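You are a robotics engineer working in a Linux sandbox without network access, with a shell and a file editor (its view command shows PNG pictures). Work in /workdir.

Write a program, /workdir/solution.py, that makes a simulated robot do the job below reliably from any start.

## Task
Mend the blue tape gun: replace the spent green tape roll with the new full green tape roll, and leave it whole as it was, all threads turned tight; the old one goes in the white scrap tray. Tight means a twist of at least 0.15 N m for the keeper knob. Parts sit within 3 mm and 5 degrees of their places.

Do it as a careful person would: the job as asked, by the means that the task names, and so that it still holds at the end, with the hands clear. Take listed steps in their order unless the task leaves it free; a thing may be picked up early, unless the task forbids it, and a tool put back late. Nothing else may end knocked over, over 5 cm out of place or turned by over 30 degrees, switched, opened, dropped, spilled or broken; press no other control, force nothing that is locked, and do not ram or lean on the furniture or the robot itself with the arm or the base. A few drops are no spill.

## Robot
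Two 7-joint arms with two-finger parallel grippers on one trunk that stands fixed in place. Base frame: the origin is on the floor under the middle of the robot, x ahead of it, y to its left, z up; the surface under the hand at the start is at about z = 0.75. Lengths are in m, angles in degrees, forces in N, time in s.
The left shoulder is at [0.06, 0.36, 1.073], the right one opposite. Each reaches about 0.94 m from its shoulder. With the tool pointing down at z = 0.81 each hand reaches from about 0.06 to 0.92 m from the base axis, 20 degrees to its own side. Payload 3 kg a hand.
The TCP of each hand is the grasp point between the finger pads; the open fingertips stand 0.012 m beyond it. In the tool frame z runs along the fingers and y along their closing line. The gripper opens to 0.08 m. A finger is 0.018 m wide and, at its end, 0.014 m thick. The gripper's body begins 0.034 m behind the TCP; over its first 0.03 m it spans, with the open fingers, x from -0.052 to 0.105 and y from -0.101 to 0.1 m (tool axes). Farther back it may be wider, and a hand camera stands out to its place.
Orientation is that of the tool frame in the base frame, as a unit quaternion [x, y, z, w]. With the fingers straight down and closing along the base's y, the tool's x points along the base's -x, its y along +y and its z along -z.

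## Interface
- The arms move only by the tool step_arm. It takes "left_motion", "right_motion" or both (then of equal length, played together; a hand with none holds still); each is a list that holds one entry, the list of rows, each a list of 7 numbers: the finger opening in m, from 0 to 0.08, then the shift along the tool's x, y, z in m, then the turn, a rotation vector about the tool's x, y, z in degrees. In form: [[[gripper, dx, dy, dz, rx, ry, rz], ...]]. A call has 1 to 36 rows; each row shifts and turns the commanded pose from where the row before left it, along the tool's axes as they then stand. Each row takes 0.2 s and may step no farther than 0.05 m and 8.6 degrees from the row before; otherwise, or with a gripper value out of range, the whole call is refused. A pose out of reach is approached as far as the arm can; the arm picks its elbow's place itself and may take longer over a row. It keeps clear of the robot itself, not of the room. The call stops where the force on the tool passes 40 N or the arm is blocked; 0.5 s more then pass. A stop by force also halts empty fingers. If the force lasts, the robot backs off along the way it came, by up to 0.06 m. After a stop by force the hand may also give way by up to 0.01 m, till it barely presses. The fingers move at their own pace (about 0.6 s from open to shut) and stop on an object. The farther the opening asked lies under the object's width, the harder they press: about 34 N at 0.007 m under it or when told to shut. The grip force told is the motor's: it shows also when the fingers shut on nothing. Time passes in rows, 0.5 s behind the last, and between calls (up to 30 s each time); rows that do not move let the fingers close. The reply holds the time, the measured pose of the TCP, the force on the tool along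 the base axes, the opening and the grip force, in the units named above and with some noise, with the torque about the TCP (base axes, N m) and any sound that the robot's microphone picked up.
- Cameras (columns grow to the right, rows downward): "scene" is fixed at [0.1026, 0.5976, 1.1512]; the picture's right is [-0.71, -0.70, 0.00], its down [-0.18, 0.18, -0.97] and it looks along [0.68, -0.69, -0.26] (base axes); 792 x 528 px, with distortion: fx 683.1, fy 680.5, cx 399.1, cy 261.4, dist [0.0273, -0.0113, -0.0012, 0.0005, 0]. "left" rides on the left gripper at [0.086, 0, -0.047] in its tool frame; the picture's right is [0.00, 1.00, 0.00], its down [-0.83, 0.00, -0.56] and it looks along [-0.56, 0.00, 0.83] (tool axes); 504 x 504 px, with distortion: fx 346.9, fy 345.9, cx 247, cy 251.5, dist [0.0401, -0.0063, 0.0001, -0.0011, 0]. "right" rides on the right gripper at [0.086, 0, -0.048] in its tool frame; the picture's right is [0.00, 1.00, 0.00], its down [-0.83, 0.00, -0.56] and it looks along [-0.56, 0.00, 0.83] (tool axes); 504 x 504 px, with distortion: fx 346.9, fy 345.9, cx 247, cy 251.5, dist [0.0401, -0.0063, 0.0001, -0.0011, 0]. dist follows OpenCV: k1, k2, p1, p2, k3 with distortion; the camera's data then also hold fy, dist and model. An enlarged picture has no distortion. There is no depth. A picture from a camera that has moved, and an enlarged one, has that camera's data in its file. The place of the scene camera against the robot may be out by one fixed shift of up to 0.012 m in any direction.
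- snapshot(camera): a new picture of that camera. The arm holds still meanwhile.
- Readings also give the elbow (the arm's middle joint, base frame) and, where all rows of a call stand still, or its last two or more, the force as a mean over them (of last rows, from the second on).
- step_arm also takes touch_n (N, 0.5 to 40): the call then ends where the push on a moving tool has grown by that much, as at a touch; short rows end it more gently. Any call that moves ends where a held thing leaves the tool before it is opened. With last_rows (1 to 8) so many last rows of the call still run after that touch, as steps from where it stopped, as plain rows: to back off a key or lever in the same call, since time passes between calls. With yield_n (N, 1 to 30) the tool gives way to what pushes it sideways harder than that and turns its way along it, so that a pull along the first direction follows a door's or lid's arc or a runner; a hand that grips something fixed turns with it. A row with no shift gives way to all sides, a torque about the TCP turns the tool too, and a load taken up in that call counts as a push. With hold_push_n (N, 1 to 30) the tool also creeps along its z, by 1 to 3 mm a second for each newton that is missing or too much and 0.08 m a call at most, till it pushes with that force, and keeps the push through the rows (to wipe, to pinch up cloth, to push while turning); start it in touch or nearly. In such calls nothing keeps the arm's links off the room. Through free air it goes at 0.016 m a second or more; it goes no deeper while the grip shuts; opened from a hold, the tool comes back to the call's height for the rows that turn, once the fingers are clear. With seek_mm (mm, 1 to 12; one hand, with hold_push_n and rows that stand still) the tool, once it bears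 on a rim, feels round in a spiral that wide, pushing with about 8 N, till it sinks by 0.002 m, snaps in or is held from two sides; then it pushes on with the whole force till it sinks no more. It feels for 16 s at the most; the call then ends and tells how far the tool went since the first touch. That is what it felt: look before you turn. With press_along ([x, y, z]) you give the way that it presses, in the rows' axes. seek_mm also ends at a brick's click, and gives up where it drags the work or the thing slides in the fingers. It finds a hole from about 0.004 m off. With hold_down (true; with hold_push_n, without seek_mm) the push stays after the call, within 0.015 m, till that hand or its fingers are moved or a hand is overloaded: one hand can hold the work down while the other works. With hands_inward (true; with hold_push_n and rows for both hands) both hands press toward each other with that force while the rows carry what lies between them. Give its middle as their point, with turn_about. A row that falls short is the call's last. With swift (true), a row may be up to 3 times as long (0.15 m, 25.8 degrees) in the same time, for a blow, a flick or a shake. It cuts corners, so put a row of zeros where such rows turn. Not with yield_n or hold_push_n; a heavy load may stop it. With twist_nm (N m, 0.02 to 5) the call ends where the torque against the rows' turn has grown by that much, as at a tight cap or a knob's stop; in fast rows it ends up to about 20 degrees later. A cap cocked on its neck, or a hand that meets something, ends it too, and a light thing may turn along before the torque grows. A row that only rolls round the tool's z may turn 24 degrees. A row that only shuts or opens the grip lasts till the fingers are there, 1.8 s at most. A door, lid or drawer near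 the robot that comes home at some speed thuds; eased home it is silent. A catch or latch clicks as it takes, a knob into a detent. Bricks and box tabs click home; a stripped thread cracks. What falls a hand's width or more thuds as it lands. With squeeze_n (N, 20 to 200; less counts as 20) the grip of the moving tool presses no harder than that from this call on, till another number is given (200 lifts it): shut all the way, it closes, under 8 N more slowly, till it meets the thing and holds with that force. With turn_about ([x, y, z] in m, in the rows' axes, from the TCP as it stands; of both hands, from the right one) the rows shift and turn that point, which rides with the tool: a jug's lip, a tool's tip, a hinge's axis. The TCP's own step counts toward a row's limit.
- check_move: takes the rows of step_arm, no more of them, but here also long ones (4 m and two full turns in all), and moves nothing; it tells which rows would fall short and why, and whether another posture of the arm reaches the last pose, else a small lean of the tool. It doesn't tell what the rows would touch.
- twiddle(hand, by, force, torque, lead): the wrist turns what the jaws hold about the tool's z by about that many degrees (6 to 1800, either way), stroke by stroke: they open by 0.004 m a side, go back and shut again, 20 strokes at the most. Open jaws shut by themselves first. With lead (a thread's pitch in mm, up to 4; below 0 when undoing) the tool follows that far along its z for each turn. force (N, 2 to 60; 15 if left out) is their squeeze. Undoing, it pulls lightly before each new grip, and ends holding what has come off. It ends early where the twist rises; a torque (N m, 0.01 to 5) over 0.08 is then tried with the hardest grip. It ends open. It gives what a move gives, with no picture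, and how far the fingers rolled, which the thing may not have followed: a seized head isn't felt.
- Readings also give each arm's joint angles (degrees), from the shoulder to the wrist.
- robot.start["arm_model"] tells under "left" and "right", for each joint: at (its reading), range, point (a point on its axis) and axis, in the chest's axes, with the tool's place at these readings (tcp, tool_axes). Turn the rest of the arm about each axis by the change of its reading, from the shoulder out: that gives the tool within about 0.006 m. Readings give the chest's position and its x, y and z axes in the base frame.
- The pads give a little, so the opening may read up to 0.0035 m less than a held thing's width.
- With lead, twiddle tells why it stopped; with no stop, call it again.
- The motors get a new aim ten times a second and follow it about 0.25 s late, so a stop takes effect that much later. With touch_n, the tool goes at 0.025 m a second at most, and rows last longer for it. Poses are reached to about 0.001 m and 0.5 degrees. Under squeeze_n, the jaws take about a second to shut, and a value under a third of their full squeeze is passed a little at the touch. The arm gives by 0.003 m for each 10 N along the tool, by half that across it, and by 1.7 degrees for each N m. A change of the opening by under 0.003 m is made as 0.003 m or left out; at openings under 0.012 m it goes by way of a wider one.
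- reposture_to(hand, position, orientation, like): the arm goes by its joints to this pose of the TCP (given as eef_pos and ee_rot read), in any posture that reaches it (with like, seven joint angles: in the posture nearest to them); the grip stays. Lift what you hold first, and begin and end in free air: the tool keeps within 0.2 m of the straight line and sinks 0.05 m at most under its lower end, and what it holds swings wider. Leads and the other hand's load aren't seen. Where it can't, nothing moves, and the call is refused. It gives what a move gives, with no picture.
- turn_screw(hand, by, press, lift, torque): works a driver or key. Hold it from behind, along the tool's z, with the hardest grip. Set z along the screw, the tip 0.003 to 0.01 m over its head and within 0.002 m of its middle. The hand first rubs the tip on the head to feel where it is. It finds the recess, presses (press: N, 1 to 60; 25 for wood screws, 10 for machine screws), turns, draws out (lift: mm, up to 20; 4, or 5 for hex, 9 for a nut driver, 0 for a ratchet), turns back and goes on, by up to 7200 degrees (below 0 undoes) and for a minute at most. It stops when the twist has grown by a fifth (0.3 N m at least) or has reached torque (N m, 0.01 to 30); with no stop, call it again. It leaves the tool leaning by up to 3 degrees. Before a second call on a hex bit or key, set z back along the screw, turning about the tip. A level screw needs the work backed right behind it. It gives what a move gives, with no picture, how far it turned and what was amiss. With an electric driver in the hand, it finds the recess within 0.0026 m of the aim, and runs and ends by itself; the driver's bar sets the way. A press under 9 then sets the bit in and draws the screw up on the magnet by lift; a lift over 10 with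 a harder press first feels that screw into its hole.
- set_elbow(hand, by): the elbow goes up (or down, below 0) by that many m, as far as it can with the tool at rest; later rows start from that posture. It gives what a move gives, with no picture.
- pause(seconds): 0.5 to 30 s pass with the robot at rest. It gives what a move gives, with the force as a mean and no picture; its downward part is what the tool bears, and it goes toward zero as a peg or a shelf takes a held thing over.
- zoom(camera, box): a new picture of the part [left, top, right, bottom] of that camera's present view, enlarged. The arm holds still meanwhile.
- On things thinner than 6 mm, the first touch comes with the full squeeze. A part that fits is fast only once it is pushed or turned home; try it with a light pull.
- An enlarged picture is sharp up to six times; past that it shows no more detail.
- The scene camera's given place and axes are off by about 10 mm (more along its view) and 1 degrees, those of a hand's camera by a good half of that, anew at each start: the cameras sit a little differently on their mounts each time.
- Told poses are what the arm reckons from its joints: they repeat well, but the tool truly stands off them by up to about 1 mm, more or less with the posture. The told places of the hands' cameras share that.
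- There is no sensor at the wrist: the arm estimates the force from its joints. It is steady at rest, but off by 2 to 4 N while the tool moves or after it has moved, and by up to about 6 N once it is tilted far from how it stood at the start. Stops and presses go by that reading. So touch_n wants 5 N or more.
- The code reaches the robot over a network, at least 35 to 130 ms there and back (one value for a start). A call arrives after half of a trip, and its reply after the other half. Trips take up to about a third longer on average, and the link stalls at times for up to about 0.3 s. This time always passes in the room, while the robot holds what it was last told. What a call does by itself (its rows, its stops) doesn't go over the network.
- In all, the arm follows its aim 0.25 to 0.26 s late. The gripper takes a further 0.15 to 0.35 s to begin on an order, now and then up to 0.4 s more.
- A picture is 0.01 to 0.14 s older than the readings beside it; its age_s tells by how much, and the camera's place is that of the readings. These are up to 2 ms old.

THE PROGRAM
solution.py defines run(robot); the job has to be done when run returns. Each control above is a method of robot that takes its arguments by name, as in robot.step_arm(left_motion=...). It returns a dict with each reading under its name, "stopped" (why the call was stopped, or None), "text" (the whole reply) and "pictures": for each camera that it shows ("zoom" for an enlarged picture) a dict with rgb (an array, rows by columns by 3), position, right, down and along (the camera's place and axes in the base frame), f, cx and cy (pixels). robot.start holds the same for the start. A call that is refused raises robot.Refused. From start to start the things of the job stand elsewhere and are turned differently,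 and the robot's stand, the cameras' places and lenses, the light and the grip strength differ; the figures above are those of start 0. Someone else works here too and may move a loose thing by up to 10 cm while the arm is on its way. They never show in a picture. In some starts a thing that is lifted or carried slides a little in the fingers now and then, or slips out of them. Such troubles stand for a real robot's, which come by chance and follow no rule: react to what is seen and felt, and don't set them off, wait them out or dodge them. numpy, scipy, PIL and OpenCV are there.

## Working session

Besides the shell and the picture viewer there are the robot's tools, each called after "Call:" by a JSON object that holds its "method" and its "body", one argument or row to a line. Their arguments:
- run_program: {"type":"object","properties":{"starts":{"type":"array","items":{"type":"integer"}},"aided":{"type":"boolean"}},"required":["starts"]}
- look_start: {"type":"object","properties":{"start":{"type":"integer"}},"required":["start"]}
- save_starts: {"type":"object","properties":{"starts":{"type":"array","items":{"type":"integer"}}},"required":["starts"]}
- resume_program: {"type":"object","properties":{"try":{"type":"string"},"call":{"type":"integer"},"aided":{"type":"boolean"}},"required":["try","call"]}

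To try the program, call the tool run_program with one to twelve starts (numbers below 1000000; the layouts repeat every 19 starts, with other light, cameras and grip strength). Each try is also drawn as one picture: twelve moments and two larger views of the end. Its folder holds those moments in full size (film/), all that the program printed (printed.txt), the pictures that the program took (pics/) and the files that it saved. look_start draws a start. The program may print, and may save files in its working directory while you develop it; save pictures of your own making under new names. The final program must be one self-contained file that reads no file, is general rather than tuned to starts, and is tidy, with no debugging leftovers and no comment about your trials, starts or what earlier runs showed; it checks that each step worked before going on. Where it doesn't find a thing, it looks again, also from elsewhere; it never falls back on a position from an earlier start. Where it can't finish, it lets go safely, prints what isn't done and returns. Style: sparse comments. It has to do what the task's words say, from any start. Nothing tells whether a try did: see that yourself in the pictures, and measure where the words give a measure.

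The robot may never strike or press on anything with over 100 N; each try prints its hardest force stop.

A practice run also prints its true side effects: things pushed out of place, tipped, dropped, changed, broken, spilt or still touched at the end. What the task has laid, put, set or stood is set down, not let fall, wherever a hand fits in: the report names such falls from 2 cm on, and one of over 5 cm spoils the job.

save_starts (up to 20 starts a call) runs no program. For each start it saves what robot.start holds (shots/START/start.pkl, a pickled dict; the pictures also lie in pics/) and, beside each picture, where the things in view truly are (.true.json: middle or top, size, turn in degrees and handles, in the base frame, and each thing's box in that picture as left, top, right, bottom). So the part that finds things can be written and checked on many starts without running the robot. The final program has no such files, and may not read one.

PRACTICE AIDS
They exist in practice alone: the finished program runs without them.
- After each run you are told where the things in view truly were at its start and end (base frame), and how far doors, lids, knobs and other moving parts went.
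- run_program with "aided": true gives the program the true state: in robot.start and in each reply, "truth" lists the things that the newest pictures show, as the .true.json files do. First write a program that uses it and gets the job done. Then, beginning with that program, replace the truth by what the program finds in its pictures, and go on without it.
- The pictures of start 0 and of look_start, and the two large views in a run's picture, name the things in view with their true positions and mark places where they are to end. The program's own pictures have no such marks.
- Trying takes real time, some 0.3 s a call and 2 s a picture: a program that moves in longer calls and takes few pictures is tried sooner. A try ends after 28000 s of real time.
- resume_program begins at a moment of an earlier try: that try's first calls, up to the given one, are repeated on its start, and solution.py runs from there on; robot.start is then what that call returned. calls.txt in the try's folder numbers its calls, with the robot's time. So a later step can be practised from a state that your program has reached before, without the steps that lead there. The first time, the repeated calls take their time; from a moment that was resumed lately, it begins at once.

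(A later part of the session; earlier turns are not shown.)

```bash
cd /workdir && sed -n 1,460p solution.py
```

```text
from dataclasses import dataclass

import cv2
import numpy as np
from scipy.optimize import least_squares
from scipy.spatial.transform import Rotation as Rot

TABLE = 0.75
UP = np.array([0.0, 0.0, 1.0])


def at(xy, z):
    return np.array([xy[0], xy[1], z], float)


def heading(deg):
    return np.array([np.cos(np.radians(deg)), np.sin(np.radians(deg))])


def bearing(v):
    return np.degrees(np.arctan2(v[1], v[0]))


def wrap(deg, about=0.0, period=360.0):
    return (deg - about + period / 2) % period - period / 2 + about


def apart(a, b):
    return float(np.hypot(a[0] - b[0], a[1] - b[1]))


def ramp(x, low, high):
    return np.clip((x - low) / (high - low), 0, 1)


# ---------------------------------------------------------------- pictures

FEATURES = {
    "chroma": lambda r, g, b: np.maximum(np.maximum(r, g), b) - np.minimum(np.minimum(r, g), b),
    "greener": lambda r, g, b: g - r,
    "redder": lambda r, g, b: r - g,
    "warmer": lambda r, g, b: r - b,
    "red": lambda r, g, b: r,
    "green": lambda r, g, b: ramp((g - np.maximum(r, b)) / (g + 10), 0.05, 0.2),
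    "blue": lambda r, g, b: ramp((b - np.maximum(r, g)) / (b + 10), 0.08, 0.25),
    "grey": lambda r, g, b: ramp(FEATURES["chroma"](r, g, b) / (np.maximum(np.maximum(r, g), b) + 25), 0.27, 0.15),
    "pale": lambda r, g, b: FEATURES["grey"](r, g, b) * ramp(g / np.median(g), 0.25, 0.5),
}


def colour_gains(rgb):
    """Channel gains that take out the cast, judged by the wood and card of the bench."""
    r, g, b = rgb.reshape(-1, 3).T + 1.0
    warm = (b < 0.65 * g) & (r > g) & (g > 25)
    if warm.mean() < 0.1:
        return np.ones(3)
    return np.clip([1.19 / np.median((r / g)[warm]), 1, 0.56 / np.percentile((b / g)[warm], 85)], 0.85, 1.2)


class View:
    """One picture of a hand camera; mount corrects the camera's told place and axes."""

    def __init__(self, picture, mount, gains=1.0):
        self.channels = cv2.split(cv2.GaussianBlur((picture["rgb"] * gains).astype(np.float32), (0, 0), 0.9))
        self.told = np.array(picture["position"], float), np.array([picture[k] for k in ("right", "down", "along")]).T
        self.focal = np.array([picture["f"], picture.get("fy", picture["f"])])
        self.middle = np.array([picture["cx"], picture["cy"]])
        self.dist = np.array(picture.get("dist", np.zeros(5)), float)
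        self.seat(mount)
        self.hidden = np.zeros(self.channels[0].shape, np.uint8)
        self.maps = {}

    def hide(self, points, margin):
        outline = cv2.convexHull(self.project(points).astype(np.int32))
        cv2.fillConvexPoly(self.hidden, outline, 1)
        cv2.polylines(self.hidden, [outline], True, 1, 2 * margin)

    def pose(self, mount):
        origin, axes = self.told
        return origin + axes @ mount[:3], axes @ Rot.from_rotvec(mount[3:]).as_matrix()

    def seat(self, mount):
        self.origin, self.axes = self.pose(mount)

    def project(self, points):
        d = (points - self.origin) @ self.axes
        depth = np.maximum(d[..., 2], 1e-3)
        x, y = np.clip(d[..., 0] / depth, -1.5, 1.5), np.clip(d[..., 1] / depth, -1.5, 1.5)
        k1, k2, p1, p2, k3 = self.dist
        rr = x * x + y * y
        gain = 1 + rr * (k1 + rr * (k2 + rr * k3))
        u = x * gain + 2 * p1 * x * y + p2 * (rr + 2 * x * x)
        v = y * gain + 2 * p2 * x * y + p1 * (rr + 2 * y * y)
        return np.stack([u, v], -1) * self.focal + self.middle

    def sample(self, feature, points):
        """The feature at these points of the room, NaN where they are out of sight."""
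        if feature not in self.maps:
            self.maps[feature] = np.where(self.hidden, np.nan, FEATURES[feature](*self.channels)).astype(np.float32)
        where = self.project(points).astype(np.float32)
        return cv2.remap(self.maps[feature], where, None, cv2.INTER_LINEAR, borderValue=np.nan)


# ---------------------------------------------------------------- shapes seen from above

CELL = 0.002


def grid(centre, half):
    n = int(half / CELL)
    steps = np.arange(-n, n + 1) * CELL
    return np.meshgrid(centre[0] + steps, centre[1] + steps, indexing="ij")


def band(inner, outer):
    return lambda a, s: (np.hypot(a, s) >= inner) & (np.hypot(a, s) <= outer)


def box(a0, a1, s0, s1):
    return lambda a, s: (a >= a0) & (a <= a1) & (s >= s0) & (s <= s1)


def frame(inner, outer):
    return lambda a, s: (np.maximum(abs(a), abs(s)) >= inner) & (np.maximum(abs(a), abs(s)) <= outer)


def match(view, patches, near, half, yaws=(0.0,), size=0.07):
    """Best (score, xy, yaw) for patches of (feature, height, outline, weight) laid over the picture."""
    x, y = grid(near, half + size)
    layers = {}
    for feature, z, _, _ in patches:
        if (feature, z) not in layers:
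            value = view.sample(feature, np.dstack([x, y, np.full_like(x, z)]))
            layers[feature, z] = np.nan_to_num(value, nan=0.3)
    u, v = grid((0, 0), size)
    far = np.hypot(x - near[0], y - near[1]) > half
    best = (-np.inf, None, None)
    for yaw in yaws:
        cos, sin = heading(yaw)
        kernels = dict.fromkeys(layers, 0)
        for feature, z, outline, weight in patches:
            inside = outline(u * cos + v * sin, v * cos - u * sin)
            kernels[feature, z] = kernels[feature, z] + inside * np.float32(weight / inside.sum())
        score = sum(cv2.filter2D(layers[key], -1, kernels[key]) for key in layers)
        score[far] = -np.inf
        peak = np.unravel_index(score.argmax(), score.shape)
        if score[peak] > best[0]:
            best = (float(score[peak]), np.array([x[peak], y[peak]]), float(yaw))
    return best


# ---------------------------------------------------------------- round edges

SPOKES = np.array([at(heading(a), 0) for a in range(0, 360, 2)])
STEP = 0.00025


class Rim:
    """Outline of an upright cylinder, where the feature rises outward; it reaches drop below its top."""

    def __init__(self, feature, radius, drop=0.0, top=0.0):
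        self.feature, self.radius, self.drop, self.top = feature, radius, drop, top

    def slopes(self, view, centre, tilt, reach):
        out, axis = tilt.apply(SPOKES), tilt.apply(UP)
        facing = np.sum((view.origin - centre) * out, 1) > self.radius
        lift = self.top - self.drop * facing
        offsets = np.arange(-round(reach / STEP), round(reach / STEP) + 1) * STEP
        points = centre + lift[:, None, None] * axis + (self.radius + offsets)[None, :, None] * out[:, None]
        value = cv2.GaussianBlur(view.sample(self.feature, points), (7, 3), 1.5, sigmaY=0.8)
        slope = np.nan_to_num(np.gradient(value, axis=1)).clip(0)
        return slope / max(np.percentile(slope.max(1), 80), 0.8), points, lift


class Sighting:
    """Edge points of coaxial rims in one view, as rays in the camera's axes."""

    def __init__(self, view, rims, centre, tilt, reach, swell):
        self.view = view
        traces = [rim.slopes(view, centre, tilt, 1.5 * reach + swell + 0.003) for rim in rims]
        slope, points, lift = (np.concatenate(part) for part in zip(*traces))
        radii = np.repeat([rim.radius for rim in rims], len(SPOKES))
        effects = np.c_[np.tile(SPOKES[:, :2], (len(rims), 1)), radii / radii.max()]
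        middle, rows = slope.shape[1] // 2, np.arange(len(slope))
        shifts, swells = (np.arange(-round(v / 0.0005), round(v / 0.0005) + 1) * 0.0005 for v in (reach, swell))
        trials = np.stack(np.meshgrid(shifts, shifts, swells), -1).reshape(-1, 3)
        columns = middle + np.round(trials @ effects.T / STEP).astype(np.int16)
        column = columns[np.minimum(slope, 0.6)[rows, columns].sum(1).argmax()]
        window = column[:, None] + np.arange(-5, 6)
        best = slope[rows[:, None], window].argmax(1)
        peak = window[rows, best]
        before, top, after = (slope[rows, peak + k] for k in (-1, 0, 1))
        keep = (top > 0.25) & (best > 0) & (best < 10)
        nudge = 0.5 * (after - before) / np.maximum(2 * top - before - after, 1e-6)
        edge = points[rows, peak] + nudge[:, None] * (points[:, 1] - points[:, 0])
        self.rays = ((edge - view.origin) @ view.axes)[keep]
        self.lift, self.radius = lift[keep], radii[keep]
        self.spokes = len(slope)

    def errors(self, centre, tilt, mount=None):
        origin, axes = (self.view.origin, self.view.axes) if mount is None else self.view.pose(mount)
        eye, rays = tilt.inv().apply(origin - centre), tilt.inv().apply(self.rays @ axes.T)
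        hits = eye[:2] + rays[:, :2] * ((self.lift - eye[2]) / rays[:, 2])[:, None]
        return np.hypot(*hits.T) - self.radius


def solve(residuals, start):
    return least_squares(lambda p: residuals(p) * 1e3, start, x_scale=0.001, loss="soft_l1", f_scale=0.25).x


LEVEL, LOOSE, TILTING = np.eye(5)[:2], np.eye(5)[:3], np.eye(5)


class Circle:
    """Rims fitted in one view. Free holds the ways they may move: shifts along, then tilts about the base axes."""

    def __init__(self, view, rims, centre, free=LOOSE, reach=0.005, tilt=(0.0, 0.0)):
        start, moved = np.r_[centre, np.radians(tilt) * 0.045], np.zeros(len(free))

        def pose(values):
            state = start + values @ free
            return state[:3], Rot.from_rotvec(at(state[3:], 0) / 0.045)

        for span in (reach, 0.0015, 0.001):
            self.sighting = Sighting(view, rims, *pose(moved), span, 0.7 * span if len(free) > 2 else 0.0)
            if len(self.sighting.rays) < 25:
                break
            moved = solve(lambda p: self.sighting.errors(*pose(p)), moved)
        self.centre, self.tilt = pose(moved)
        self.xy, self.z, self.slant = self.centre[:2], self.centre[2], np.degrees(self.tilt.magnitude())
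        self.share = np.sum(abs(self.sighting.errors(self.centre, self.tilt)) < 0.0006) / self.sighting.spokes


def best_of(circles):
    return max(filter(None, circles), key=lambda circle: circle.share, default=None)


def calibrate(sightings, centre):
    """The camera's true seat on the hand, from views of one level circle of known height."""
    def misfit(p):
        return np.concatenate([s.errors(at(p[6:], centre[2]), Rot.identity(), p[:6]) for s in sightings])

    def prior(p):
        return np.tile(np.r_[p[:3] * 0.05, p[3:6] * 0.03], 60)

    p = solve(lambda p: np.r_[misfit(p), prior(p)], np.r_[np.zeros(6), centre[:2]])
    return p[:6], float(np.median(abs(misfit(p))))


# ---------------------------------------------------------------- round things in any pose

class Skin:
    """Rings of (radius, height, width facing out, width facing up) that show a feature, and halo rings that don't."""

    def __init__(self, feature, level, rings, halo=()):
        out, both = SPOKES[::6], [*rings, *halo]
        self.feature, self.level = feature, level
        self.points = np.concatenate([r * out + z * UP for r, z, _, _ in both])
        self.normals = np.concatenate([r * (wall * out + face * UP) for r, _, wall, face in both])
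        self.sign = np.repeat([1] * len(rings) + [-1] * len(halo), len(out))

    def rate(self, views, centres, axes):
        """For each pose a score, and the share of the skin that looks as it should."""
        slants = np.arccos(axes[:, 2:].clip(0, 1))
        turns = Rot.from_rotvec(np.cross(UP, axes) / np.sinc(slants / np.pi)).inv().as_matrix()
        points, normals = centres[:, None] + self.points @ turns, self.normals @ turns
        score = fits = area = 0
        for view in views:
            ray, value = view.origin - points, view.sample(self.feature, points)
            shown = np.sum(normals * ray, -1).clip(0) / np.sum(ray * ray, -1) ** 1.5 * np.isfinite(value)
            excess = np.nan_to_num(value - self.level) * self.sign
            score += np.sum(shown * excess, 1)
            fits += np.sum(shown * (excess > 0), 1)
            area += shown.sum(1)
        sunk = (TABLE - 0.004 - points[:, self.sign > 0, 2].min(1)).clip(0)
        return score - 20 * sunk * area, fits / (area + 1e-9)


class Pose:
    """The centre and axis that lay a skin best over all the views, by a random search that narrows."""

    def __init__(self, views, skin, near, half=0.055):
        random = np.random.default_rng(0)
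        centres = at(near, TABLE + 0.045) + random.uniform(-1, 1, (round(1e6 * half ** 2), 3)) * (half, half, 0.045)
        axes = random.normal(size=centres.shape)
        for spread in np.geomspace(0.01, 0.0007, 12):
            axes *= np.copysign(1, axes[:, 2:]) / np.linalg.norm(axes, axis=1, keepdims=True)
            scores, shares = skin.rate(views, centres, axes)
            parents = np.repeat(np.argsort(-scores)[:30], 15)
            self.centre, self.axis, self.score, self.share = (v[parents[0]] for v in (centres, axes, scores, shares))
            steps = random.normal(size=(len(parents), 6)) * spread
            steps[::15] = 0
            centres, axes = centres[parents] + steps[:, :3], axes[parents] + steps[:, 3:] / 0.035
        self.xy, self.slant = self.centre[:2], np.degrees(np.arccos(min(self.axis[2], 1)))

# ---------------------------------------------------------------- the things of the job

WIDTH = 0.048                   # of a roll
FLANGE_Z = TABLE + 0.013        # the gun lies on its side, hub upward
ROLL_Z = FLANGE_Z + WIDTH
DISC_Z = TABLE + 0.064          # top of the knob's disc when tight
THREAD = 0.0076                 # how far the knob travels on its thread
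PITCH = 1.25                    # mm
HANDLE = (0.0445, 0.178)        # where to hold the gun, in its own axes from the hub
TALL = [(0, 0), (0.08, -0.02), (0.1, 0.03), (0.03, 0.085), (0.07, 0.085)]   # its high parts, likewise
PLATE_Z, HANDLE_Z, TRAY_Z = TABLE + 0.068, TABLE + 0.037, TABLE + 0.004


@dataclass(eq=False)
class Part:
    """A round part. Its place is the middle of its top face (of the disc, for the knob)."""
    name: str
    patches: list
    rims: list
    height: float               # of that face over what the part stands on
    arm_out: float              # the grip's distance from the axis
    grip_up: float              # the grip's height over that face
    thick: float                # between the pads
    opening: float
    radius: float
    skin: Skin
    share: float = 0.35         # of its rims that must show
    yaws: tuple = (0.0,)

    def guess(self, view, near, half, top):
        patches = [(feature, top - drop, outline, weight) for feature, drop, outline, weight in self.patches]
        return match(view, patches, near, half, self.yaws)[:2]

    def fit(self, view, xy, top, free=LOOSE, tilt=(0, 0)):
        circle = Circle(view, self.rims, at(xy, top), free, 0.007, tilt)
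        return circle if circle.share > self.share and abs(circle.z - top) < 0.03 else None

    def find(self, view, near, half, top, free=LOOSE):
        score, xy = self.guess(view, near, half, top)
        return self.fit(view, xy, top, free) if score > 0.3 else None

    def find_uncalibrated(self, view, near, top):
        """As find, but the camera may see the part well above or under its true height."""
        return best_of(self.find(view, near, 0.03, top + error) for error in (0, -0.015, 0.015))

    def find_askew(self, view, near, half, top):
        """As find, but the part may also lean on something."""
        score, xy = self.guess(view, near, half, top)
        if score < 0.15:
            return None
        level = self.fit(view, xy, top)
        if level is not None and level.share > self.share + 0.15:
            return level
        leaning = best_of(self.fit(view, xy, top, TILTING, 9 * heading(way)) for way in range(0, 360, 60))
        return leaning if leaning and (level is None or leaning.share > level.share + 0.15) else level

    def spot(self, view, near, half):
        """A rough place on the table, from afar."""
        score, xy = self.guess(view, near, half, TABLE + self.height)
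        return xy if score > 0.9 or score > 0.45 and self.fit(view, xy, TABLE + self.height) else None


def near_side(outline):
    return lambda a, s: outline(a, s) & (a > 0.6 * abs(s))


def roll_skin(radius):
    faces = [((radius + 0.04) / 2, end * WIDTH / 2, 0, end * (radius - 0.04)) for end in (-1, 1)]
    return Skin("green", 0.25, [(radius, z * WIDTH / 12, WIDTH / 6, 0) for z in range(-5, 6, 2)] + faces)


KNOB_SKIN = Skin("grey", 0.5,
                 [(0.0148, 0.011, 0.018, 0), (0.01, 0.019, 0, 0.01)]
                 + [(r, 0, 0, 0.009) for r in (0.02, 0.03, 0.037, 0.0415)],
                 [(r, 0, 0, 0.009) for r in (0.046, 0.05)])
KNOB = Part("keeper knob",
            [("grey", 0, band(0, 0.042), 1), ("grey", 0, band(0.046, 0.056), -1)],
            [Rim("chroma", 0.0437, 0.0015), Rim("red", 0.0045, top=0.0184)],
            height=0.0025, arm_out=0.0, grip_up=0.015, thick=0.0295, opening=0.048, radius=0.0437,
            skin=KNOB_SKIN, share=0.55)
FULL = Part("full roll",
            [("green", 0, band(0.042, 0.049), 1), ("green", 0, band(0.028, 0.038), -1)],
            [Rim("greener", 0.0402), Rim("redder", 0.0497, WIDTH)],
            height=WIDTH, arm_out=0.044, grip_up=-0.008, thick=0.013, opening=0.054, radius=0.0503,
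            skin=roll_skin(0.0503))
SPENT = Part("spent roll",
             [("green", WIDTH / 2, near_side(band(0.038, 0.045)), 1), ("green", 0, band(0.028, 0.038), -1),
              ("green", WIDTH, near_side(band(0.044, 0.052)), -0.5),
              ("green", 0, lambda a, s: near_side(band(0.043, 0.05))(-a, s), -1)],
             [Rim("red", 0.038), Rim("redder", 0.0412, WIDTH)],
             height=WIDTH, arm_out=0.0395, grip_up=-0.006, thick=0.0045, opening=0.02, radius=0.0413,
             skin=roll_skin(0.0413), yaws=tuple(range(0, 360, 30)))
FLANGE = [Rim("warmer", 0.0425, 0.002)]

GUN = [("blue", PLATE_Z, box(0.066, 0.116, -0.032, 0.04), 0.4),
       ("blue", PLATE_Z, box(0.01, 0.079, 0.075, 0.1), 0.35),
       ("blue", PLATE_Z, box(0.12, 0.13, -0.034, 0.04), -0.2),
       ("blue", PLATE_Z, box(0.06, 0.118, -0.046, -0.036), -0.2),
       ("blue", PLATE_Z, box(0.008, 0.081, 0.104, 0.114), -0.2),
       ("blue", PLATE_Z, box(0.084, 0.094, 0.073, 0.102), -0.15),
       ("grey", HANDLE_Z, box(0.028, 0.061, 0.115, 0.2), 0.25),
       ("grey", HANDLE_Z, lambda a, s: box(0.023, 0.033, 0.12, 0.18)(abs(a - HANDLE[0]), s), -0.25)]
TRAY = [("pale", TABLE + 0.032, frame(0, 0.07), 1), ("pale", TABLE + 0.032, frame(0.076, 0.092), -1)]


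def find_gun(view, near, half):
    """The hub's place and the way from the hub to the roller side, or None."""
    _, xy, yaw = match(view, GUN, near, half, range(-180, 180, 10), 0.21)
    score, xy, yaw = match(view, GUN, xy, 0.012, yaw + np.arange(-6.0, 6.1), 0.21)
    return (xy, yaw) if score > 0.5 else None


def find_roll(view, near, half, roll, other):
    """The rough place of a green roll, however it lies, apart from the one at other; or None."""
    x, y = grid(near, half + 0.04)
    green = np.nan_to_num(view.sample("green", np.dstack([x, y, np.full_like(x, TABLE + 0.03)])))
    for _ in range(3):
        green[np.hypot(x - other[0], y - other[1]) < 0.065] = 0
        amount = cv2.blur(green, (41, 41), borderType=cv2.BORDER_CONSTANT)
        peak = np.unravel_index(amount.argmax(), amount.shape)
        if amount[peak] < 0.03:
            break
        other = x[peak], y[peak]
        pose = Pose([view], roll.skin, other)
        if pose.share > 0.45:
            return pose.xy
    return None


def find_tray(view, near, half):
    score, xy, yaw = match(view, TRAY, near, half, range(0, 90, 6), 0.14)
    return (xy, yaw) if score > 0.68 else None


def tray_stands(view, xy, yaw):
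    """Whether as much of the tray as is in sight is still at that place."""
    u, v = grid((0, 0), 0.095)
    plane = u[..., None] * at(heading(yaw), 0) + v[..., None] * at(heading(yaw + 90), 0)
    score = 0
    for feature, z, outline, weight in TRAY:
        value = view.sample(feature, at(xy, z) + plane)
        shown = value[outline(u, v) & np.isfinite(value)]
        score += weight * shown.sum() / (len(shown) + 5)
    return score > 0.55


def find_flange(view, near, share):
    circle = Circle(view, FLANGE, at(near, FLANGE_Z), LEVEL, 0.008)
    return circle if circle.share > share else None


def free_spot(view, wish, room):
    """The place nearest to the wish with that much bare table round it, or None."""
    x, y = grid(wish, 0.25)
    floor = np.dstack([x, y, np.full_like(x, TABLE)])
    clutter = sum(view.sample(feature, floor) for feature in ("grey", "green", "blue"))
    bare = cv2.blur(np.nan_to_num(clutter, nan=1.0), (3, 3)) < 0.4
    clear = cv2.distanceTransform(np.pad(bare, 1).astype(np.uint8), cv2.DIST_L2, 5)[1:-1, 1:-1] * CELL
    cost = np.hypot(x - wish[0], y - wish[1]) + 3 * np.maximum(room - clear, 0)
    best = np.unravel_index(cost.argmin(), cost.shape)
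    return np.array([x[best], y[best]]) if clear[best] > 0.7 * room else None

# ---------------------------------------------------------------- arms

DOWN = Rot.from_quat([0, 1, 0, 0])
```

```bash
cd /workdir && sed -n 458,790p solution.py
```

```text
# ---------------------------------------------------------------- arms

DOWN = Rot.from_quat([0, 1, 0, 0])
SHOULDER = {"left": np.array([0.06, 0.36]), "right": np.array([0.06, -0.36])}
REACH = 0.775                   # from the shoulder, with the tool straight down
CLEAR_Z = TABLE + 0.135         # from here up a hand and its load pass over everything
EASY_POSTURE = [0, 12, 0, 105, 0, 65, 0]


class Failure(Exception):
    pass


def attitude(yaw, lean):
    return Rot.from_rotvec(at(lean, 0), degrees=True) * Rot.from_euler("z", yaw, degrees=True) * DOWN


class Arm:
    """A hand that points down, turned by yaw, and leans outward only where it must to reach."""

    def __init__(self, robot, side):
        self.robot, self.side = robot, side
        self.mount, self.gains = np.zeros(6), colour_gains(robot.start["pictures"][side]["rgb"])
        self.load, self.offset = None, np.zeros(3)      # the part held, and its place in the tool's axes
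        self.note(robot.start)
        self.grip = min(self.gap, 0.08)
        self.sync()

    def note(self, reply):
        self.pos = np.array(reply[self.side + "_eef_pos"], float)
        self.rot = Rot.from_quat(reply[self.side + "_ee_rot"])
        self.gap = reply[self.side + "_finger_gap"]
        self.joints = reply[self.side + "_joint angles"]
        return reply

    def sync(self):
        """Takes the measured pose as the commanded one; the joints tell how far the wrist is wound."""
        pointing = self.rot.apply(UP)
        axis = np.cross(-UP, pointing)
        sine = max(np.linalg.norm(axis), 1e-9)
        lean = np.degrees(np.arctan2(sine, -pointing[2])) * axis / sine
        level = Rot.from_rotvec(-lean, degrees=True) * self.rot
        wound = self.joints[0] + self.joints[2] - self.joints[6]
        self.aim, self.lean = self.pos.copy(), lean[:2]
        self.yaw = wrap(bearing(-level.apply([1, 0, 0])), wound if self.side == "right" else -wound)

    def play(self, rows, **options):
        for i in range(0, len(rows), 36):
            part = [[float(v) for v in row] for row in rows[i:i + 36]]
            reply = self.note(self.robot.step_arm(**{self.side + "_motion": [part]}, **options))
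            cut_short = reply["stopped"] or "out of reach" in reply["text"]
            if cut_short or "hold_push_n" in options:
                self.sync()
            if cut_short:
                return False
        return True

    def move(self, pos=None, yaw=None, lean=None, speed=0.24, **options):
        pos = self.aim if pos is None else np.array(pos, float)
        yaw = self.yaw if yaw is None else yaw
        lean = self.lean if lean is None else np.array(lean, float)
        count = max(np.linalg.norm(pos - self.aim) / (0.2 * speed),
                    (abs(yaw - self.yaw) + np.linalg.norm(lean - self.lean)) / 8.4)
        steps = np.ones(max(1, int(np.ceil(count))))
        if count > 2 and "touch_n" not in options:
            steps = np.r_[1 / 3, 2 / 3, steps[1:], 2 / 3, 1 / 3]
        p0, r0, rows = self.aim, attitude(self.yaw, self.lean), []
        for s in np.cumsum(steps) / steps.sum():
            p = self.aim + s * (pos - self.aim)
            r = attitude(self.yaw + s * (yaw - self.yaw), self.lean + s * (lean - self.lean))
            rows.append([self.grip, *r0.inv().apply(p - p0), *(r0.inv() * r).as_rotvec(degrees=True)])
            p0, r0 = p, r
        self.aim, self.yaw, self.lean = pos, yaw, lean
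        return self.play(rows, **options)

    def jaws(self, grip, **options):
        self.grip = min(grip, 0.08)
        self.play([[self.grip, 0, 0, 0, 0, 0, 0]] * 3, **options)

    def twist(self, by, torque):
        """Rolls the tool slowly clockwise; tells how far it got before the twist rose, None if it didn't."""
        start = self.yaw
        rows = [[self.grip, 0, 0, 0, 0, 0, 4]] * round(by / 4)
        reply = self.note(self.robot.step_arm(**{self.side + "_motion": [rows]}, twist_nm=torque))
        self.sync()
        return start - self.yaw if "torque grew" in (reply["stopped"] or "") else None

    def twiddle(self, by, force, **options):
        lead = PITCH if by > 0 else -PITCH
        reply = self.note(self.robot.twiddle(hand=self.side, by=round(by), force=force, lead=lead, **options))
        self.grip = min(self.gap, 0.08)
        self.sync()
        return reply["stopped"] or ""

    def distance(self, xy):
        return apart(xy, SHOULDER[self.side])

    def lean_for(self, xy):
        out = (xy[:2] - SHOULDER[self.side]) / self.distance(xy)
        return np.clip((self.distance(xy) - REACH) / 0.0032, 0, 26) * np.array([out[1], -out[0]])

    def yaw_for(self, xy, wish, play):
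        """The yaw nearest to the wish within that much of the middle of the wrist's range."""
        middle = bearing(xy - SHOULDER[self.side]) + (42 if self.side == "right" else -42)
        return middle + np.clip(wrap(wish - middle), -play, play)

    def rise(self):
        return self.aim[2] > CLEAR_Z - 0.002 or self.move(at(self.aim, CLEAR_Z), speed=0.1 if self.load else 0.2)

    def travel(self, pos, yaw=None, grip=None, lean=None):
        """Goes up, across and down."""
        if apart(pos, self.aim) > 0.012 and not self.rise():
            return False
        self.grip = self.grip if grip is None else grip
        across = pos if apart(pos, self.aim) <= 0.012 else at(pos, max(pos[2], CLEAR_Z))
        goal = across, self.yaw if yaw is None else yaw, self.lean_for(pos) if lean is None else lean
        speed = 0.16 if self.load else 0.24
        arrived = self.move(*goal, speed) or self.untwist() and self.move(*goal, speed)
        return arrived and (across[2] == pos[2] or self.move(pos))

    def untwist(self):
        """Brings an arm whose shoulder or wrist has flipped back to an easy posture; false if neither has."""
        if max(abs(self.joints[0]), abs(self.joints[4])) < 90 and self.joints[5] > 5:
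            return False
        self.move(at(self.aim, TABLE + 0.25))
        place = at(SHOULDER[self.side] + (0.6, 0), TABLE + 0.3)
        try:
            self.note(self.robot.reposture_to(hand=self.side, position=place.tolist(),
                                              orientation=DOWN.as_quat().tolist(), like=EASY_POSTURE))
        except self.robot.Refused:
            return False
        self.sync()
        return True

    def lower(self, z, touch=6):
        """Goes down to z or to a touch; true if nothing was in the way."""
        return self.move(at(self.aim, z), speed=0.04, touch_n=touch) or self.pos[2] < z + 0.0015

    def grab(self, pos, yaw, lean, thick):
        """Comes in along the leaning fingers, grips and draws back; true if it holds something that thick."""
        opening, held, lean = thick + 0.028, False, lean + self.lean_for(pos)
        above = pos + attitude(yaw, lean).apply([0, 0, -0.05])
        if self.travel(above, yaw, min(opening, 0.08), lean):
            self.move(pos, speed=0.04, touch_n=6)
            self.jaws(0.0)
            held = abs(self.gap - thick) < 0.004 and self.move(above, speed=0.04, touch_n=12)
            if not held:
                self.jaws(opening)
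                self.move(above, speed=0.06)
        self.rise()
        return held

    def holds(self, part):
        return abs(self.gap - part.thick) < 0.003

    def look(self, bare=False):
        """A picture with the fingers and the load masked out, unless bare."""
        view = View(self.robot.snapshot(camera=self.side)["pictures"][self.side], self.mount, self.gains)
        if bare:
            return view
        margin = 5 if self.mount.any() else 20
        for side in (-1, 1):
            finger = [(x, side * (self.gap / 2 + y), z) for x in (-0.011, 0.011)
                      for y, z in ((-0.001, 0.013), (0.016, 0.013), (-0.001, -0.036), (0.035, -0.036))]
            view.hide(self.pos + self.rot.apply(finger), margin)
        if self.load:
            ring = self.pos + self.rot.apply(self.offset) + 0.053 * SPOKES
            view.hide(np.r_[ring, ring - self.load.height * UP], margin)
        return view

    def look_round(self, xy):
        views = []
        for turn in (0, -65, 65):
            yaw = bearing(xy - SHOULDER[self.side]) + turn
            self.travel(at(xy - 0.06 * heading(yaw), TABLE + 0.2), yaw, 0.08)
            views.append(self.look())
        return views

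    def learn_mount(self, circles, z):
        """Calibrates the camera on views of one level circle at that height; false if they don't agree."""
        mount, misfit = calibrate([circle.sighting for circle in circles], at(circles[-1].xy, z))
        if misfit > 0.0004 or np.linalg.norm(mount) > 0.05:
            return False
        self.mount = mount
        return True

    def inspect(self):
        """Measures how the load sits in the fingers; None if it isn't seen there."""
        view, closing = self.look(bare=True), self.rot.apply([0, 1, 0])[:2]
        free = np.r_[LOOSE, [[0, 0, 0, *closing]]]
        guess = self.pos + self.rot.apply(self.offset)
        best = best_of(Circle(view, self.load.rims, guess, free, 0.007, tilt * closing) for tilt in (0, -7, 7))
        return best if best.share > 0.12 else None

# ---------------------------------------------------------------- the job

TIGHT = 0.27                    # N m
SQUEEZE = 28                    # N; the pads slip on the knob before its thread is harmed
REST = {"left": at((0.48, 0.38), TABLE + 0.3), "right": at((0.42, -0.46), TABLE + 0.3)}
LOOKOUTS = [(0.54, -0.14), (0.54, 0.28), (0.5, -0.4), (0.32, -0.15), (0.32, 0.2), (0.7, -0.2), (0.7, 0.3), (0.5, 0.55)]
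# Views for calibration: shift along the tool's y, height over the knob, turn against the gun.
SURVEY = [(0, 0.155, 0), (0.075, 0.13, 0), (-0.075, 0.13, 0), (0, 0.05, 0),
          (0, 0.085, 80), (0, 0.05, 160), (0, 0.155, 160)]


class Job:
    def __init__(self, robot):
        self.left, self.right = Arm(robot, "left"), Arm(robot, "right")
        self.hub, self.forward = None, None
        self.seen = {}          # where parts were last seen or put
        self.knob_spot, self.roll_spot = None, None
        self.steadied = False

    # ---- getting about and finding things

    def use(self, arm):
        """Gets the other hand out of the way, unless it is steadying the gun."""
        if arm is self.left:
            self.release_gun()
        other = self.right if arm is self.left else self.left
        if not self.steadied and np.linalg.norm(other.aim - REST[other.side]) > 0.01:
            other.travel(REST[other.side], yaw=0.0)
        return arm

    def arm_for(self, xy):
        return self.use(self.right if self.right.distance(xy) < max(REACH, self.left.distance(xy)) else self.left)

    def search(self, name, finder, near=None):
        """Looks down where the thing should be, then from the lookouts all over the table."""
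        if near is not None:
            arm = self.use(self.left if self.right.distance(near) > 0.85 or near[1] > 0.2 else self.right)
            arm.travel(at(near - (0.07, 0), TABLE + 0.25), yaw=0.0)
            found = finder(arm.look(), near, 0.16)
            if found is not None:
                return found
        self.release_gun()
        spots = np.array(LOOKOUTS) + (0.12, 0)
        for spot in spots if near is None else sorted(spots, key=lambda xy: apart(xy, near)):
            arm = self.use(self.left if spot[1] > 0 else self.right)
            arm.travel(at(spot - (0.12, 0), TABLE + 0.33), yaw=0.0)
            found = finder(arm.look(), spot, 0.3)
            if found is not None:
                return found
        raise Failure(f"the {name} is nowhere to be seen")

    def locate(self, part):
        self.seen[part] = self.search(part.name, part.spot, self.seen[part])

    def locate_gun(self):
        near = None if self.hub is None else self.on_gun(0.03, 0.03)
        self.hub, self.forward = self.search("blue tape gun", find_gun, near)

    def on_gun(self, ahead, along):
        return self.hub + ahead * heading(self.forward) + along * heading(self.forward + 90)

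    def find_room(self, wish):
        arm = self.use(self.right)
        for shift in ((-0.03, 0), (-0.08, -0.08), (-0.08, 0.08)):
            arm.travel(at(wish + shift, TABLE + 0.3), yaw=0.0)
            spot = free_spot(arm.look(), wish, 0.08)
            if spot is not None:
                return spot
        raise Failure("there is no free place on the table")

    def sight_hub(self, finder):
        """Fits what is on the hub from right above it, and takes that as the hub's place."""
        for _ in range(4):
            self.use(self.right).travel(at(self.hub, CLEAR_Z - 0.01), self.forward + 90, KNOB.opening)
            circle = finder(self.right.look())
            if circle is None:
                before = self.hub
                self.release_gun()
                self.locate_gun()
                if apart(before, self.hub) < 0.006:
                    return None
                continue
            moved, self.hub = apart(circle.xy, self.hub), circle.xy
            if moved < 0.006:
                return circle
        return None

    def sight(self, part, top, free=LOOSE):
        return self.sight_hub(lambda view: part.find(view, self.hub, 0.02, top, free))

    def survey(self):
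        """Finds the gun, and learns the right camera's true seat from views of the knob."""
        for _ in range(4):
            self.locate_gun()
            circles = []
            for shift, up, turn in SURVEY:
                yaw = self.forward + turn
                self.use(self.right).travel(at(self.hub + shift * heading(yaw + 90), DISC_Z + up), yaw, 0.08)
                knob = KNOB.find_uncalibrated(self.right.look(), self.hub, DISC_Z)
                if knob is not None:
                    circles.append(knob)
                    self.hub = knob.xy
            if len(circles) >= len(SURVEY) - 2 and self.right.learn_mount(circles, DISC_Z):
                return
        raise Failure("the keeper knob can't be made out on the gun")

    # ---- steadying the gun

    def steady_gun(self):
        """The left fingers close loosely round the handle, so that the gun can't turn with the knob."""
        arm = self.left
        for _ in range(3):
            if self.steadied:
                return
            self.locate_gun()
            self.right.travel(at(self.on_gun(-0.05, -0.05), TABLE + 0.2))
            # The wrist leans away from the hub to leave room for the right hand.
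            spot, away = self.on_gun(*HANDLE), heading(self.forward + 180)
            lean = arm.lean_for(spot) + max(0, 11 - arm.lean_for(spot) @ away) * away
            arm.travel(at(spot, HANDLE_Z + 0.06), self.forward - 90, 0.08, lean)
            if arm.lower(HANDLE_Z + 0.002, touch=8):
                arm.jaws(0.0, squeeze_n=20)
                self.steadied = 0.034 < arm.gap < 0.05
            arm.jaws(arm.gap + 0.003 if self.steadied else 0.08, squeeze_n=200)
            if not self.steadied:
                arm.rise()
        if not self.steadied:
            raise Failure("the gun's handle can't be held")

    def release_gun(self):
        if self.steadied:
            self.steadied = False
            self.left.jaws(0.08)
            self.left.travel(REST["left"], yaw=0.0)

    # ---- picking up and putting down

    def clear_yaw(self, arm, xy, usual):
        """Beside the gun, the yaw that turns the gripper's short side to it."""
```

```bash
cd /workdir && sed -n 787,1180p solution.py
```

```text
    # ---- picking up and putting down

    def clear_yaw(self, arm, xy, usual):
        """Beside the gun, the yaw that turns the gripper's short side to it."""
        tall = min((self.on_gun(*place) for place in TALL), key=lambda place: apart(place, xy))
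        return arm.yaw_for(xy, bearing(tall - xy), 150) if 0.06 < apart(tall, xy) < 0.15 else usual

    def pick(self, arm, part, xy, top=None, yaw=None):
        """Closes in on the part by sight, grips it (a roll by its wall) and lifts it."""
        top = TABLE + part.height if top is None else top
        side, low = 1 if arm is self.left else -1, False
        self.use(arm)
        for _ in range(8):
            if not low:
                turn = self.clear_yaw(arm, xy, bearing(xy - SHOULDER[arm.side]) - 90 * side if yaw is None else yaw)
            outward = -side * part.arm_out * heading(turn + 90)
            arm.travel(at(xy + outward, top + part.grip_up + (0.04 if low else 0.11)), turn, part.opening)
            found = part.find_askew(arm.look(), xy, 0.02 if low else 0.12, top)
            if found is None:
                if not low:
                    return False
                low = False
                continue
            moved, xy = apart(found.xy, xy), found.xy
            self.seen[part] = xy
            if arm.mount.any() and abs(found.z - top) > 0.004:
                top = max(found.z, TABLE + part.height)
            if low and moved < 0.003:
                break
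            low = moved < (0.01 if low else 0.02)
        else:
            return False
        goal = top + part.grip_up
        if arm.move(at(xy + outward, arm.aim[2])) and (arm.lower(goal) or arm.pos[2] < goal + 0.007):
            arm.jaws(0.0)
            if arm.holds(part):
                arm.load, arm.offset = part, np.array([0, side * part.arm_out, arm.pos[2] - top])
                arm.rise()
                return self.still_holds(arm)
            arm.jaws(part.opening)
        arm.rise()
        return False

    def pick_askew(self, arm, part, pose, attempt):
        """Grips a leaning part at sides that stand upright, with the hand leaning as far as it well can."""
        most = 35 if attempt % 4 < 2 else 15
        way, slant = bearing(pose.axis), min(pose.slant - 4, most, 200 * max(arm.distance(pose.xy) - 0.36, 0.06))
        yaw = arm.yaw_for(pose.xy, way, 155)
        across = attitude(yaw, pose.slant * heading(way + 90)).apply([0, 1, 0])
        side = np.sign(across[:2] @ (pose.xy - self.on_gun(0.06, 0.03))) * (-1) ** attempt
        grip = pose.centre + (part.height / 2 + part.grip_up - 0.002) * pose.axis + side * part.arm_out * across
        if arm.grab(grip, yaw, slant * heading(way + 90), part.thick):
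            arm.load = part
            arm.offset = np.array([0, -side * part.arm_out, part.grip_up + 0.0004 * (pose.slant - slant - 10)])

    def still_holds(self, arm):
        if arm.load and not arm.holds(arm.load):
            self.let_go(arm)
        return arm.load is not None

    def let_go(self, arm):
        self.seen[arm.load] = (arm.pos + arm.rot.apply(arm.offset))[:2]
        arm.jaws(arm.load.thick + 0.016)
        arm.load = None
        arm.rise()

    def carry(self, arm, xy, yaw=None):
        """Brings the load's axis over xy; false if the load was lost on the way."""
        yaw = arm.yaw_for(xy, arm.yaw, 130) if yaw is None else yaw
        for _ in range(3):
            if not self.still_holds(arm):
                return False
            if arm.travel(at(xy - attitude(yaw, (0, 0)).apply(arm.offset)[:2], CLEAR_Z), yaw):
                return self.still_holds(arm)
        raise Failure(f"the way with the {arm.load.name} is blocked")

    def set_down(self, arm, floor=TABLE):
        """Lowers the load and lets go once it stands; false if it is lost or finds no floor at that height."""
        standing = floor + arm.load.height + arm.offset[2]
        arm.move(at(arm.aim, standing + 0.03), speed=0.12)
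        for touch in (5, 8, 8):
            if not self.still_holds(arm):
                return False
            arm.lower(standing - 0.012, touch)
            if arm.pos[2] < standing + 0.004:
                break
        if not standing - 0.009 < arm.pos[2] < max(standing, floor + arm.load.height + arm.load.grip_up) + 0.018:
            arm.rise()
            return False
        self.let_go(arm)
        return True

    def put_aside(self, arm, spot, yaw=None):
        """True once the load is set down there or near by; false if it was lost."""
        for shift in ((0, 0), (-0.06, 0), (-0.06, 0.08)):
            if not self.carry(arm, spot + shift, yaw):
                return False
            if self.set_down(arm):
                return True
        raise Failure("there is no room to put a part down")

    def sits_square(self, arm, limit=3):
        """Measures the load in the fingers anew; true if it is still upright."""
        held = arm.inspect()
        if held is not None:
            arm.offset = arm.rot.inv().apply(held.centre - arm.pos)
        return held is not None and held.slant < limit

    # ---- the knob

    def grip_knob(self):
        """Puts the open fingers round the knob where it sits on the stud, and tells its height."""
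        for _ in range(4):
            knob = self.sight(KNOB, DISC_Z + THREAD / 2)
            if knob is None:
                return None
            self.steady_gun()
            self.right.untwist()
            if apart(self.right.aim, knob.xy) < 0.007:
                self.right.move(at(knob.xy, knob.z + KNOB.grip_up + 0.025))
                if self.right.lower(knob.z + KNOB.grip_up):
                    return knob.z
                self.release_gun()
        return None

    def unscrew(self):
        arm, stalls, last = self.right, 0, -np.inf
        while stalls < 4:
            height = self.grip_knob()
            if height is None:
                break
            stalls, last = stalls + int(height < last + 0.0004), max(height, last)
            if "come off" in arm.twiddle(-1800, min(20 + 20 * stalls, 60)):
                arm.jaws(0.0)
                arm.load, arm.offset = KNOB, np.array([0, 0, KNOB.grip_up])
                arm.rise()
                return
        raise Failure("the keeper knob doesn't come off")

    def lay_knob_flat(self, attempt):
        """Looks round where the knob was lost and, if it leans on something there, lays it on the table."""
        arm = self.right
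        self.release_gun()
        views = arm.look_round(self.seen[KNOB])
        pose = Pose(views, KNOB.skin, self.seen[KNOB], 0.1)
        tilt = pose.slant * heading(bearing(pose.axis) + 90)
        if np.mean([Circle(view, KNOB.rims, pose.centre, TILTING, 0.004, tilt).share for view in views]) < 0.5:
            return self.locate(KNOB)
        self.seen[KNOB] = pose.xy
        if pose.centre[2] > TABLE + 0.006:
            self.pick_askew(arm, KNOB, pose, attempt)
            self.put_aside(arm, self.knob_spot)

    def pick_knob(self):
        for attempt in range(8):
            if self.pick(self.right, KNOB, self.seen[KNOB], yaw=self.forward + 90):
                return
            self.lay_knob_flat(attempt)
        raise Failure("the keeper knob can't be picked up")

    def remove_knob(self):
        self.knob_spot = self.find_room(self.on_gun(-0.21, -0.04))
        self.steady_gun()
        self.unscrew()
        for _ in range(8):
            if self.put_aside(self.right, self.knob_spot, self.forward + 90):
                return
            self.pick_knob()
        raise Failure("the keeper knob keeps slipping")

    def set_on_stud(self):
        """Lowers the held knob on to the stud as far as the thread; false if it doesn't get there."""
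        arm = self.right
        if not (self.carry(arm, self.on_gun(-0.1, -0.02), self.forward + 90) and self.sits_square(arm)
                and self.carry(arm, self.hub)):
            return False
        started = DISC_Z + THREAD + arm.offset[2]
        arm.move(at(arm.aim, started + 0.016), speed=0.12)
        arm.lower(started - 0.005)
        if started + 0.0025 < arm.pos[2] < started + 0.012:
            arm.play([[arm.grip, 0, 0, 0, 0, 0, 0]] * 5, hold_push_n=8, seek_mm=5)
        if abs(arm.pos[2] - started) < 0.0025 and arm.holds(KNOB):
            return True
        arm.rise()
        return False

    def snug(self):
        """Short strokes till the twist rises, and rises again at once in the next stroke."""
        arm, rose, tight = self.right, False, False
        for _ in range(12):
            arm.move(yaw=self.forward + 120)
            arm.jaws(0.0, squeeze_n=SQUEEZE)
            if not arm.holds(KNOB):
                break
            turned = arm.twist(60, TIGHT)
            tight, rose = rose and turned is not None and turned < 30, turned is not None
            if tight:
                arm.move(yaw=arm.yaw - 6)
                break
            arm.jaws(0.042)
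        arm.jaws(KNOB.opening, squeeze_n=200)
        return tight

    def tighten(self):
        """Screws the knob down; true if the twist rose with the knob at its old height."""
        arm, stalls, last = self.right, 0, np.inf
        if apart(arm.offset, (0, 0)) > 0.0015:
            self.let_go(arm)
        while stalls < 3:
            height = DISC_Z + THREAD if arm.load else self.grip_knob()
            if height is None:
                break
            stalls, last = stalls + int(height > last - 0.0003), min(height, last)
            arm.load, to_go = None, 360e3 * (height - DISC_Z) / PITCH
            if to_go > 400:
                arm.twiddle(min(to_go - 280, 1800), 20, torque=TIGHT)
            elif self.snug():
                knob = self.sight(KNOB, DISC_Z)
                return knob is not None and knob.z < DISC_Z + 0.0015
        return False

    def refit_knob(self):
        arm = self.right
        for _ in range(8):
            self.steady_gun()
            if self.sight(FULL, ROLL_Z) is None:
                raise Failure("the full roll isn't on the hub")
            self.pick_knob()
            if self.set_on_stud():
                if self.tighten():
                    return
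                if self.sight(KNOB, DISC_Z + THREAD / 2) is not None:
                    self.unscrew()
            if not self.put_aside(arm, self.knob_spot):
                self.pick_knob()
                self.put_aside(arm, self.knob_spot)
        raise Failure("the keeper knob doesn't go on")

    # ---- the rolls

    def study(self, roll):
        """Finds a roll and tells how it lies, from three views round it."""
        other, near = SPENT if roll is FULL else FULL, self.seen[roll]
        for _ in range(4):
            xy = self.search(roll.name, lambda *where: find_roll(*where, roll, self.seen[other]), near)
            arm = self.arm_for(xy)
            views = arm.look_round(xy)
            if not arm.mount.any():
                circles = [roll.find_uncalibrated(view, xy, TABLE + WIDTH) for view in views]
                if all(circle and circle.share > 0.6 for circle in circles) and arm.learn_mount(circles, TABLE + WIDTH):
                    for view in views:
                        view.seat(arm.mount)
            pose, rival = (Pose(views, kind.skin, xy) for kind in (roll, other))
            if rival.score > 1.03 * pose.score and rival.share > 0.45:
                self.seen[other] = rival.xy
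            elif pose.share > 0.45:
                self.seen[roll] = pose.xy
                return pose
            else:
                near = None
        raise Failure(f"the {roll.name} can't be made out")

    def tip_over(self, arm, roll, pose):
        """Takes a roll that lies on its side by its faces, and tips it on to one of them at the free spot."""
        way, out = bearing(pose.axis), bearing(self.roll_spot - SHOULDER[arm.side])
        yaw, lean = wrap(way + 90, arm.yaw_for(pose.xy, 0, 0), 180), (pose.slant - 85) * heading(way + 90)
        if arm.grab(pose.centre + attitude(yaw, lean).apply([0, 0, 0.009 - roll.radius]), yaw, lean, WIDTH):
            arm.move(at(arm.aim, TABLE + 0.2), speed=0.1)
            yaw = wrap(out + 90, arm.yaw_for(self.roll_spot, yaw, 60), 180)
            arm.travel(at(self.roll_spot, TABLE + 0.2), yaw, lean=42 * heading(out + 90))
            self.seen[roll] = arm.aim[:2]
            if arm.gap > 0.03:
                arm.move(at(arm.aim, TABLE + 0.13), speed=0.12)
                arm.lower(TABLE + 0.06)
            arm.jaws(0.08)
            arm.move(arm.aim + arm.rot.apply([0, 0, -0.04]), speed=0.06)
            arm.rise()

    def stand_up(self, roll):
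        """Finds a roll and sees to it that it stands on its face where the right hand reaches it."""
        self.release_gun()
        for attempt in range(8):
            pose = self.study(roll)
            arm, top = self.arm_for(pose.xy), pose.centre[2] + WIDTH / 2
            if pose.slant > 62:
                self.tip_over(arm, roll, pose)
            elif pose.slant > 10:
                self.pick_askew(arm, roll, pose, attempt)
            elif top > TABLE + WIDTH + 0.011:
                self.pick(arm, roll, pose.xy, top)
            elif self.right.distance(pose.xy) > REACH:
                self.pick(arm, roll, pose.xy)
            else:
                return
            if self.put_aside(arm, self.roll_spot) and pose.slant < 10:
                return
        raise Failure(f"the {roll.name} can't be stood up")

    def scrap_spent_roll(self):
        arm, yaw = self.right, self.forward + 90
        self.roll_spot = self.find_room(self.on_gun(-0.21, 0.11))
        tray, turn = self.search("scrap tray", find_tray, self.on_gun(-0.04, -0.22))
        self.sight(SPENT, ROLL_Z)
        self.seen.update({SPENT: self.hub, FULL: self.on_gun(0.08, 0.38)})
        self.pick(arm, SPENT, self.hub, ROLL_Z, yaw)
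        for _ in range(8):
            if self.carry(arm, tray + 0.03 * heading(yaw), yaw) and tray_stands(arm.look(), tray, turn):
                self.sits_square(arm)
                if self.carry(arm, tray + 0.008 * heading(yaw - 90)):
                    self.set_down(arm, TRAY_Z)
            self.put_aside(arm, self.roll_spot)
            self.stand_up(SPENT)
            tray, turn = self.search("scrap tray", find_tray, tray)
            if apart(self.seen[SPENT], tray) < 0.05:
                return
            self.pick(arm, SPENT, self.seen[SPENT], yaw=yaw)
        raise Failure("the spent roll doesn't get into the tray")

    def seat_roll(self):
        """Presses the roll on the hub home with shut fingers, if need be; true once it sits flat on the flange."""
        arm = self.right
        for _ in range(4):
            roll = self.sight(FULL, ROLL_Z, TILTING)
            if roll is None:
                return False
            if roll.z < ROLL_Z + 0.0015 and roll.slant < 2:
                return True
            high = bearing(-roll.tilt.apply(UP)[:2]) if roll.slant > 1 else self.forward + 180
            arm.travel(at(roll.xy + 0.045 * heading(high), roll.z + 0.035), wrap(high, self.forward + 90, 180), 0.0)
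            arm.lower(ROLL_Z + 0.008, touch=20)
            arm.rise()
        return False

    def slide_on_hub(self):
        """Lowers the held roll over the hub and lets go; false if it doesn't get down."""
        arm = self.right
        if not (self.carry(arm, self.hub, self.forward + 90) and self.sits_square(arm) and self.carry(arm, self.hub)):
            return False
        flange = find_flange(arm.look(), self.hub, 0.22)
        if flange is None or apart(flange.xy, self.hub) > 0.004:
            return False
        seated = ROLL_Z + arm.offset[2]
        arm.move(at(arm.aim, seated + WIDTH + 0.004), speed=0.06)
        arm.lower(seated - 0.004, touch=15)
        if seated - 0.0035 < arm.pos[2] < seated + 0.015:
            self.let_go(arm)
            return True
        arm.rise()
        return False

    def mount_full_roll(self):
        arm = self.right
        for _ in range(8):
            self.stand_up(FULL)
            if self.sight_hub(lambda view: find_flange(view, self.hub, 0.4)) is None:
                raise Failure("the hub isn't free")
            if self.pick(arm, FULL, self.seen[FULL]):
                self.slide_on_hub()
                if not self.put_aside(arm, self.roll_spot) and self.seat_roll():
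                    return
        raise Failure("the full roll doesn't get on to the hub")

    def withdraw(self):
        for arm in (self.right, self.left):
            if arm.load:
                try:
                    self.put_aside(arm, self.knob_spot if arm.load is KNOB else self.roll_spot)
                except Failure:
                    arm.lower(TABLE + 0.01)
                    self.let_go(arm)
        self.right.travel(REST["right"], yaw=0.0)
        self.release_gun()
        self.left.travel(REST["left"], yaw=0.0)


def run(robot):
    job = Job(robot)
    steps = [("find the blue tape gun", job.survey),
             ("take the keeper knob off", job.remove_knob),
             ("put the spent roll in the scrap tray", job.scrap_spent_roll),
             ("put the full roll on the hub", job.mount_full_roll),
             ("screw the keeper knob on tight", job.refit_knob)]
    try:
        while steps:
            steps[0][1]()
            steps.pop(0)
    except (Failure, robot.Refused) as trouble:
        print(f"Stopped: {trouble}. Not done: {'; '.join(name for name, _ in steps)}.")
    finally:
        job.withdraw()
```

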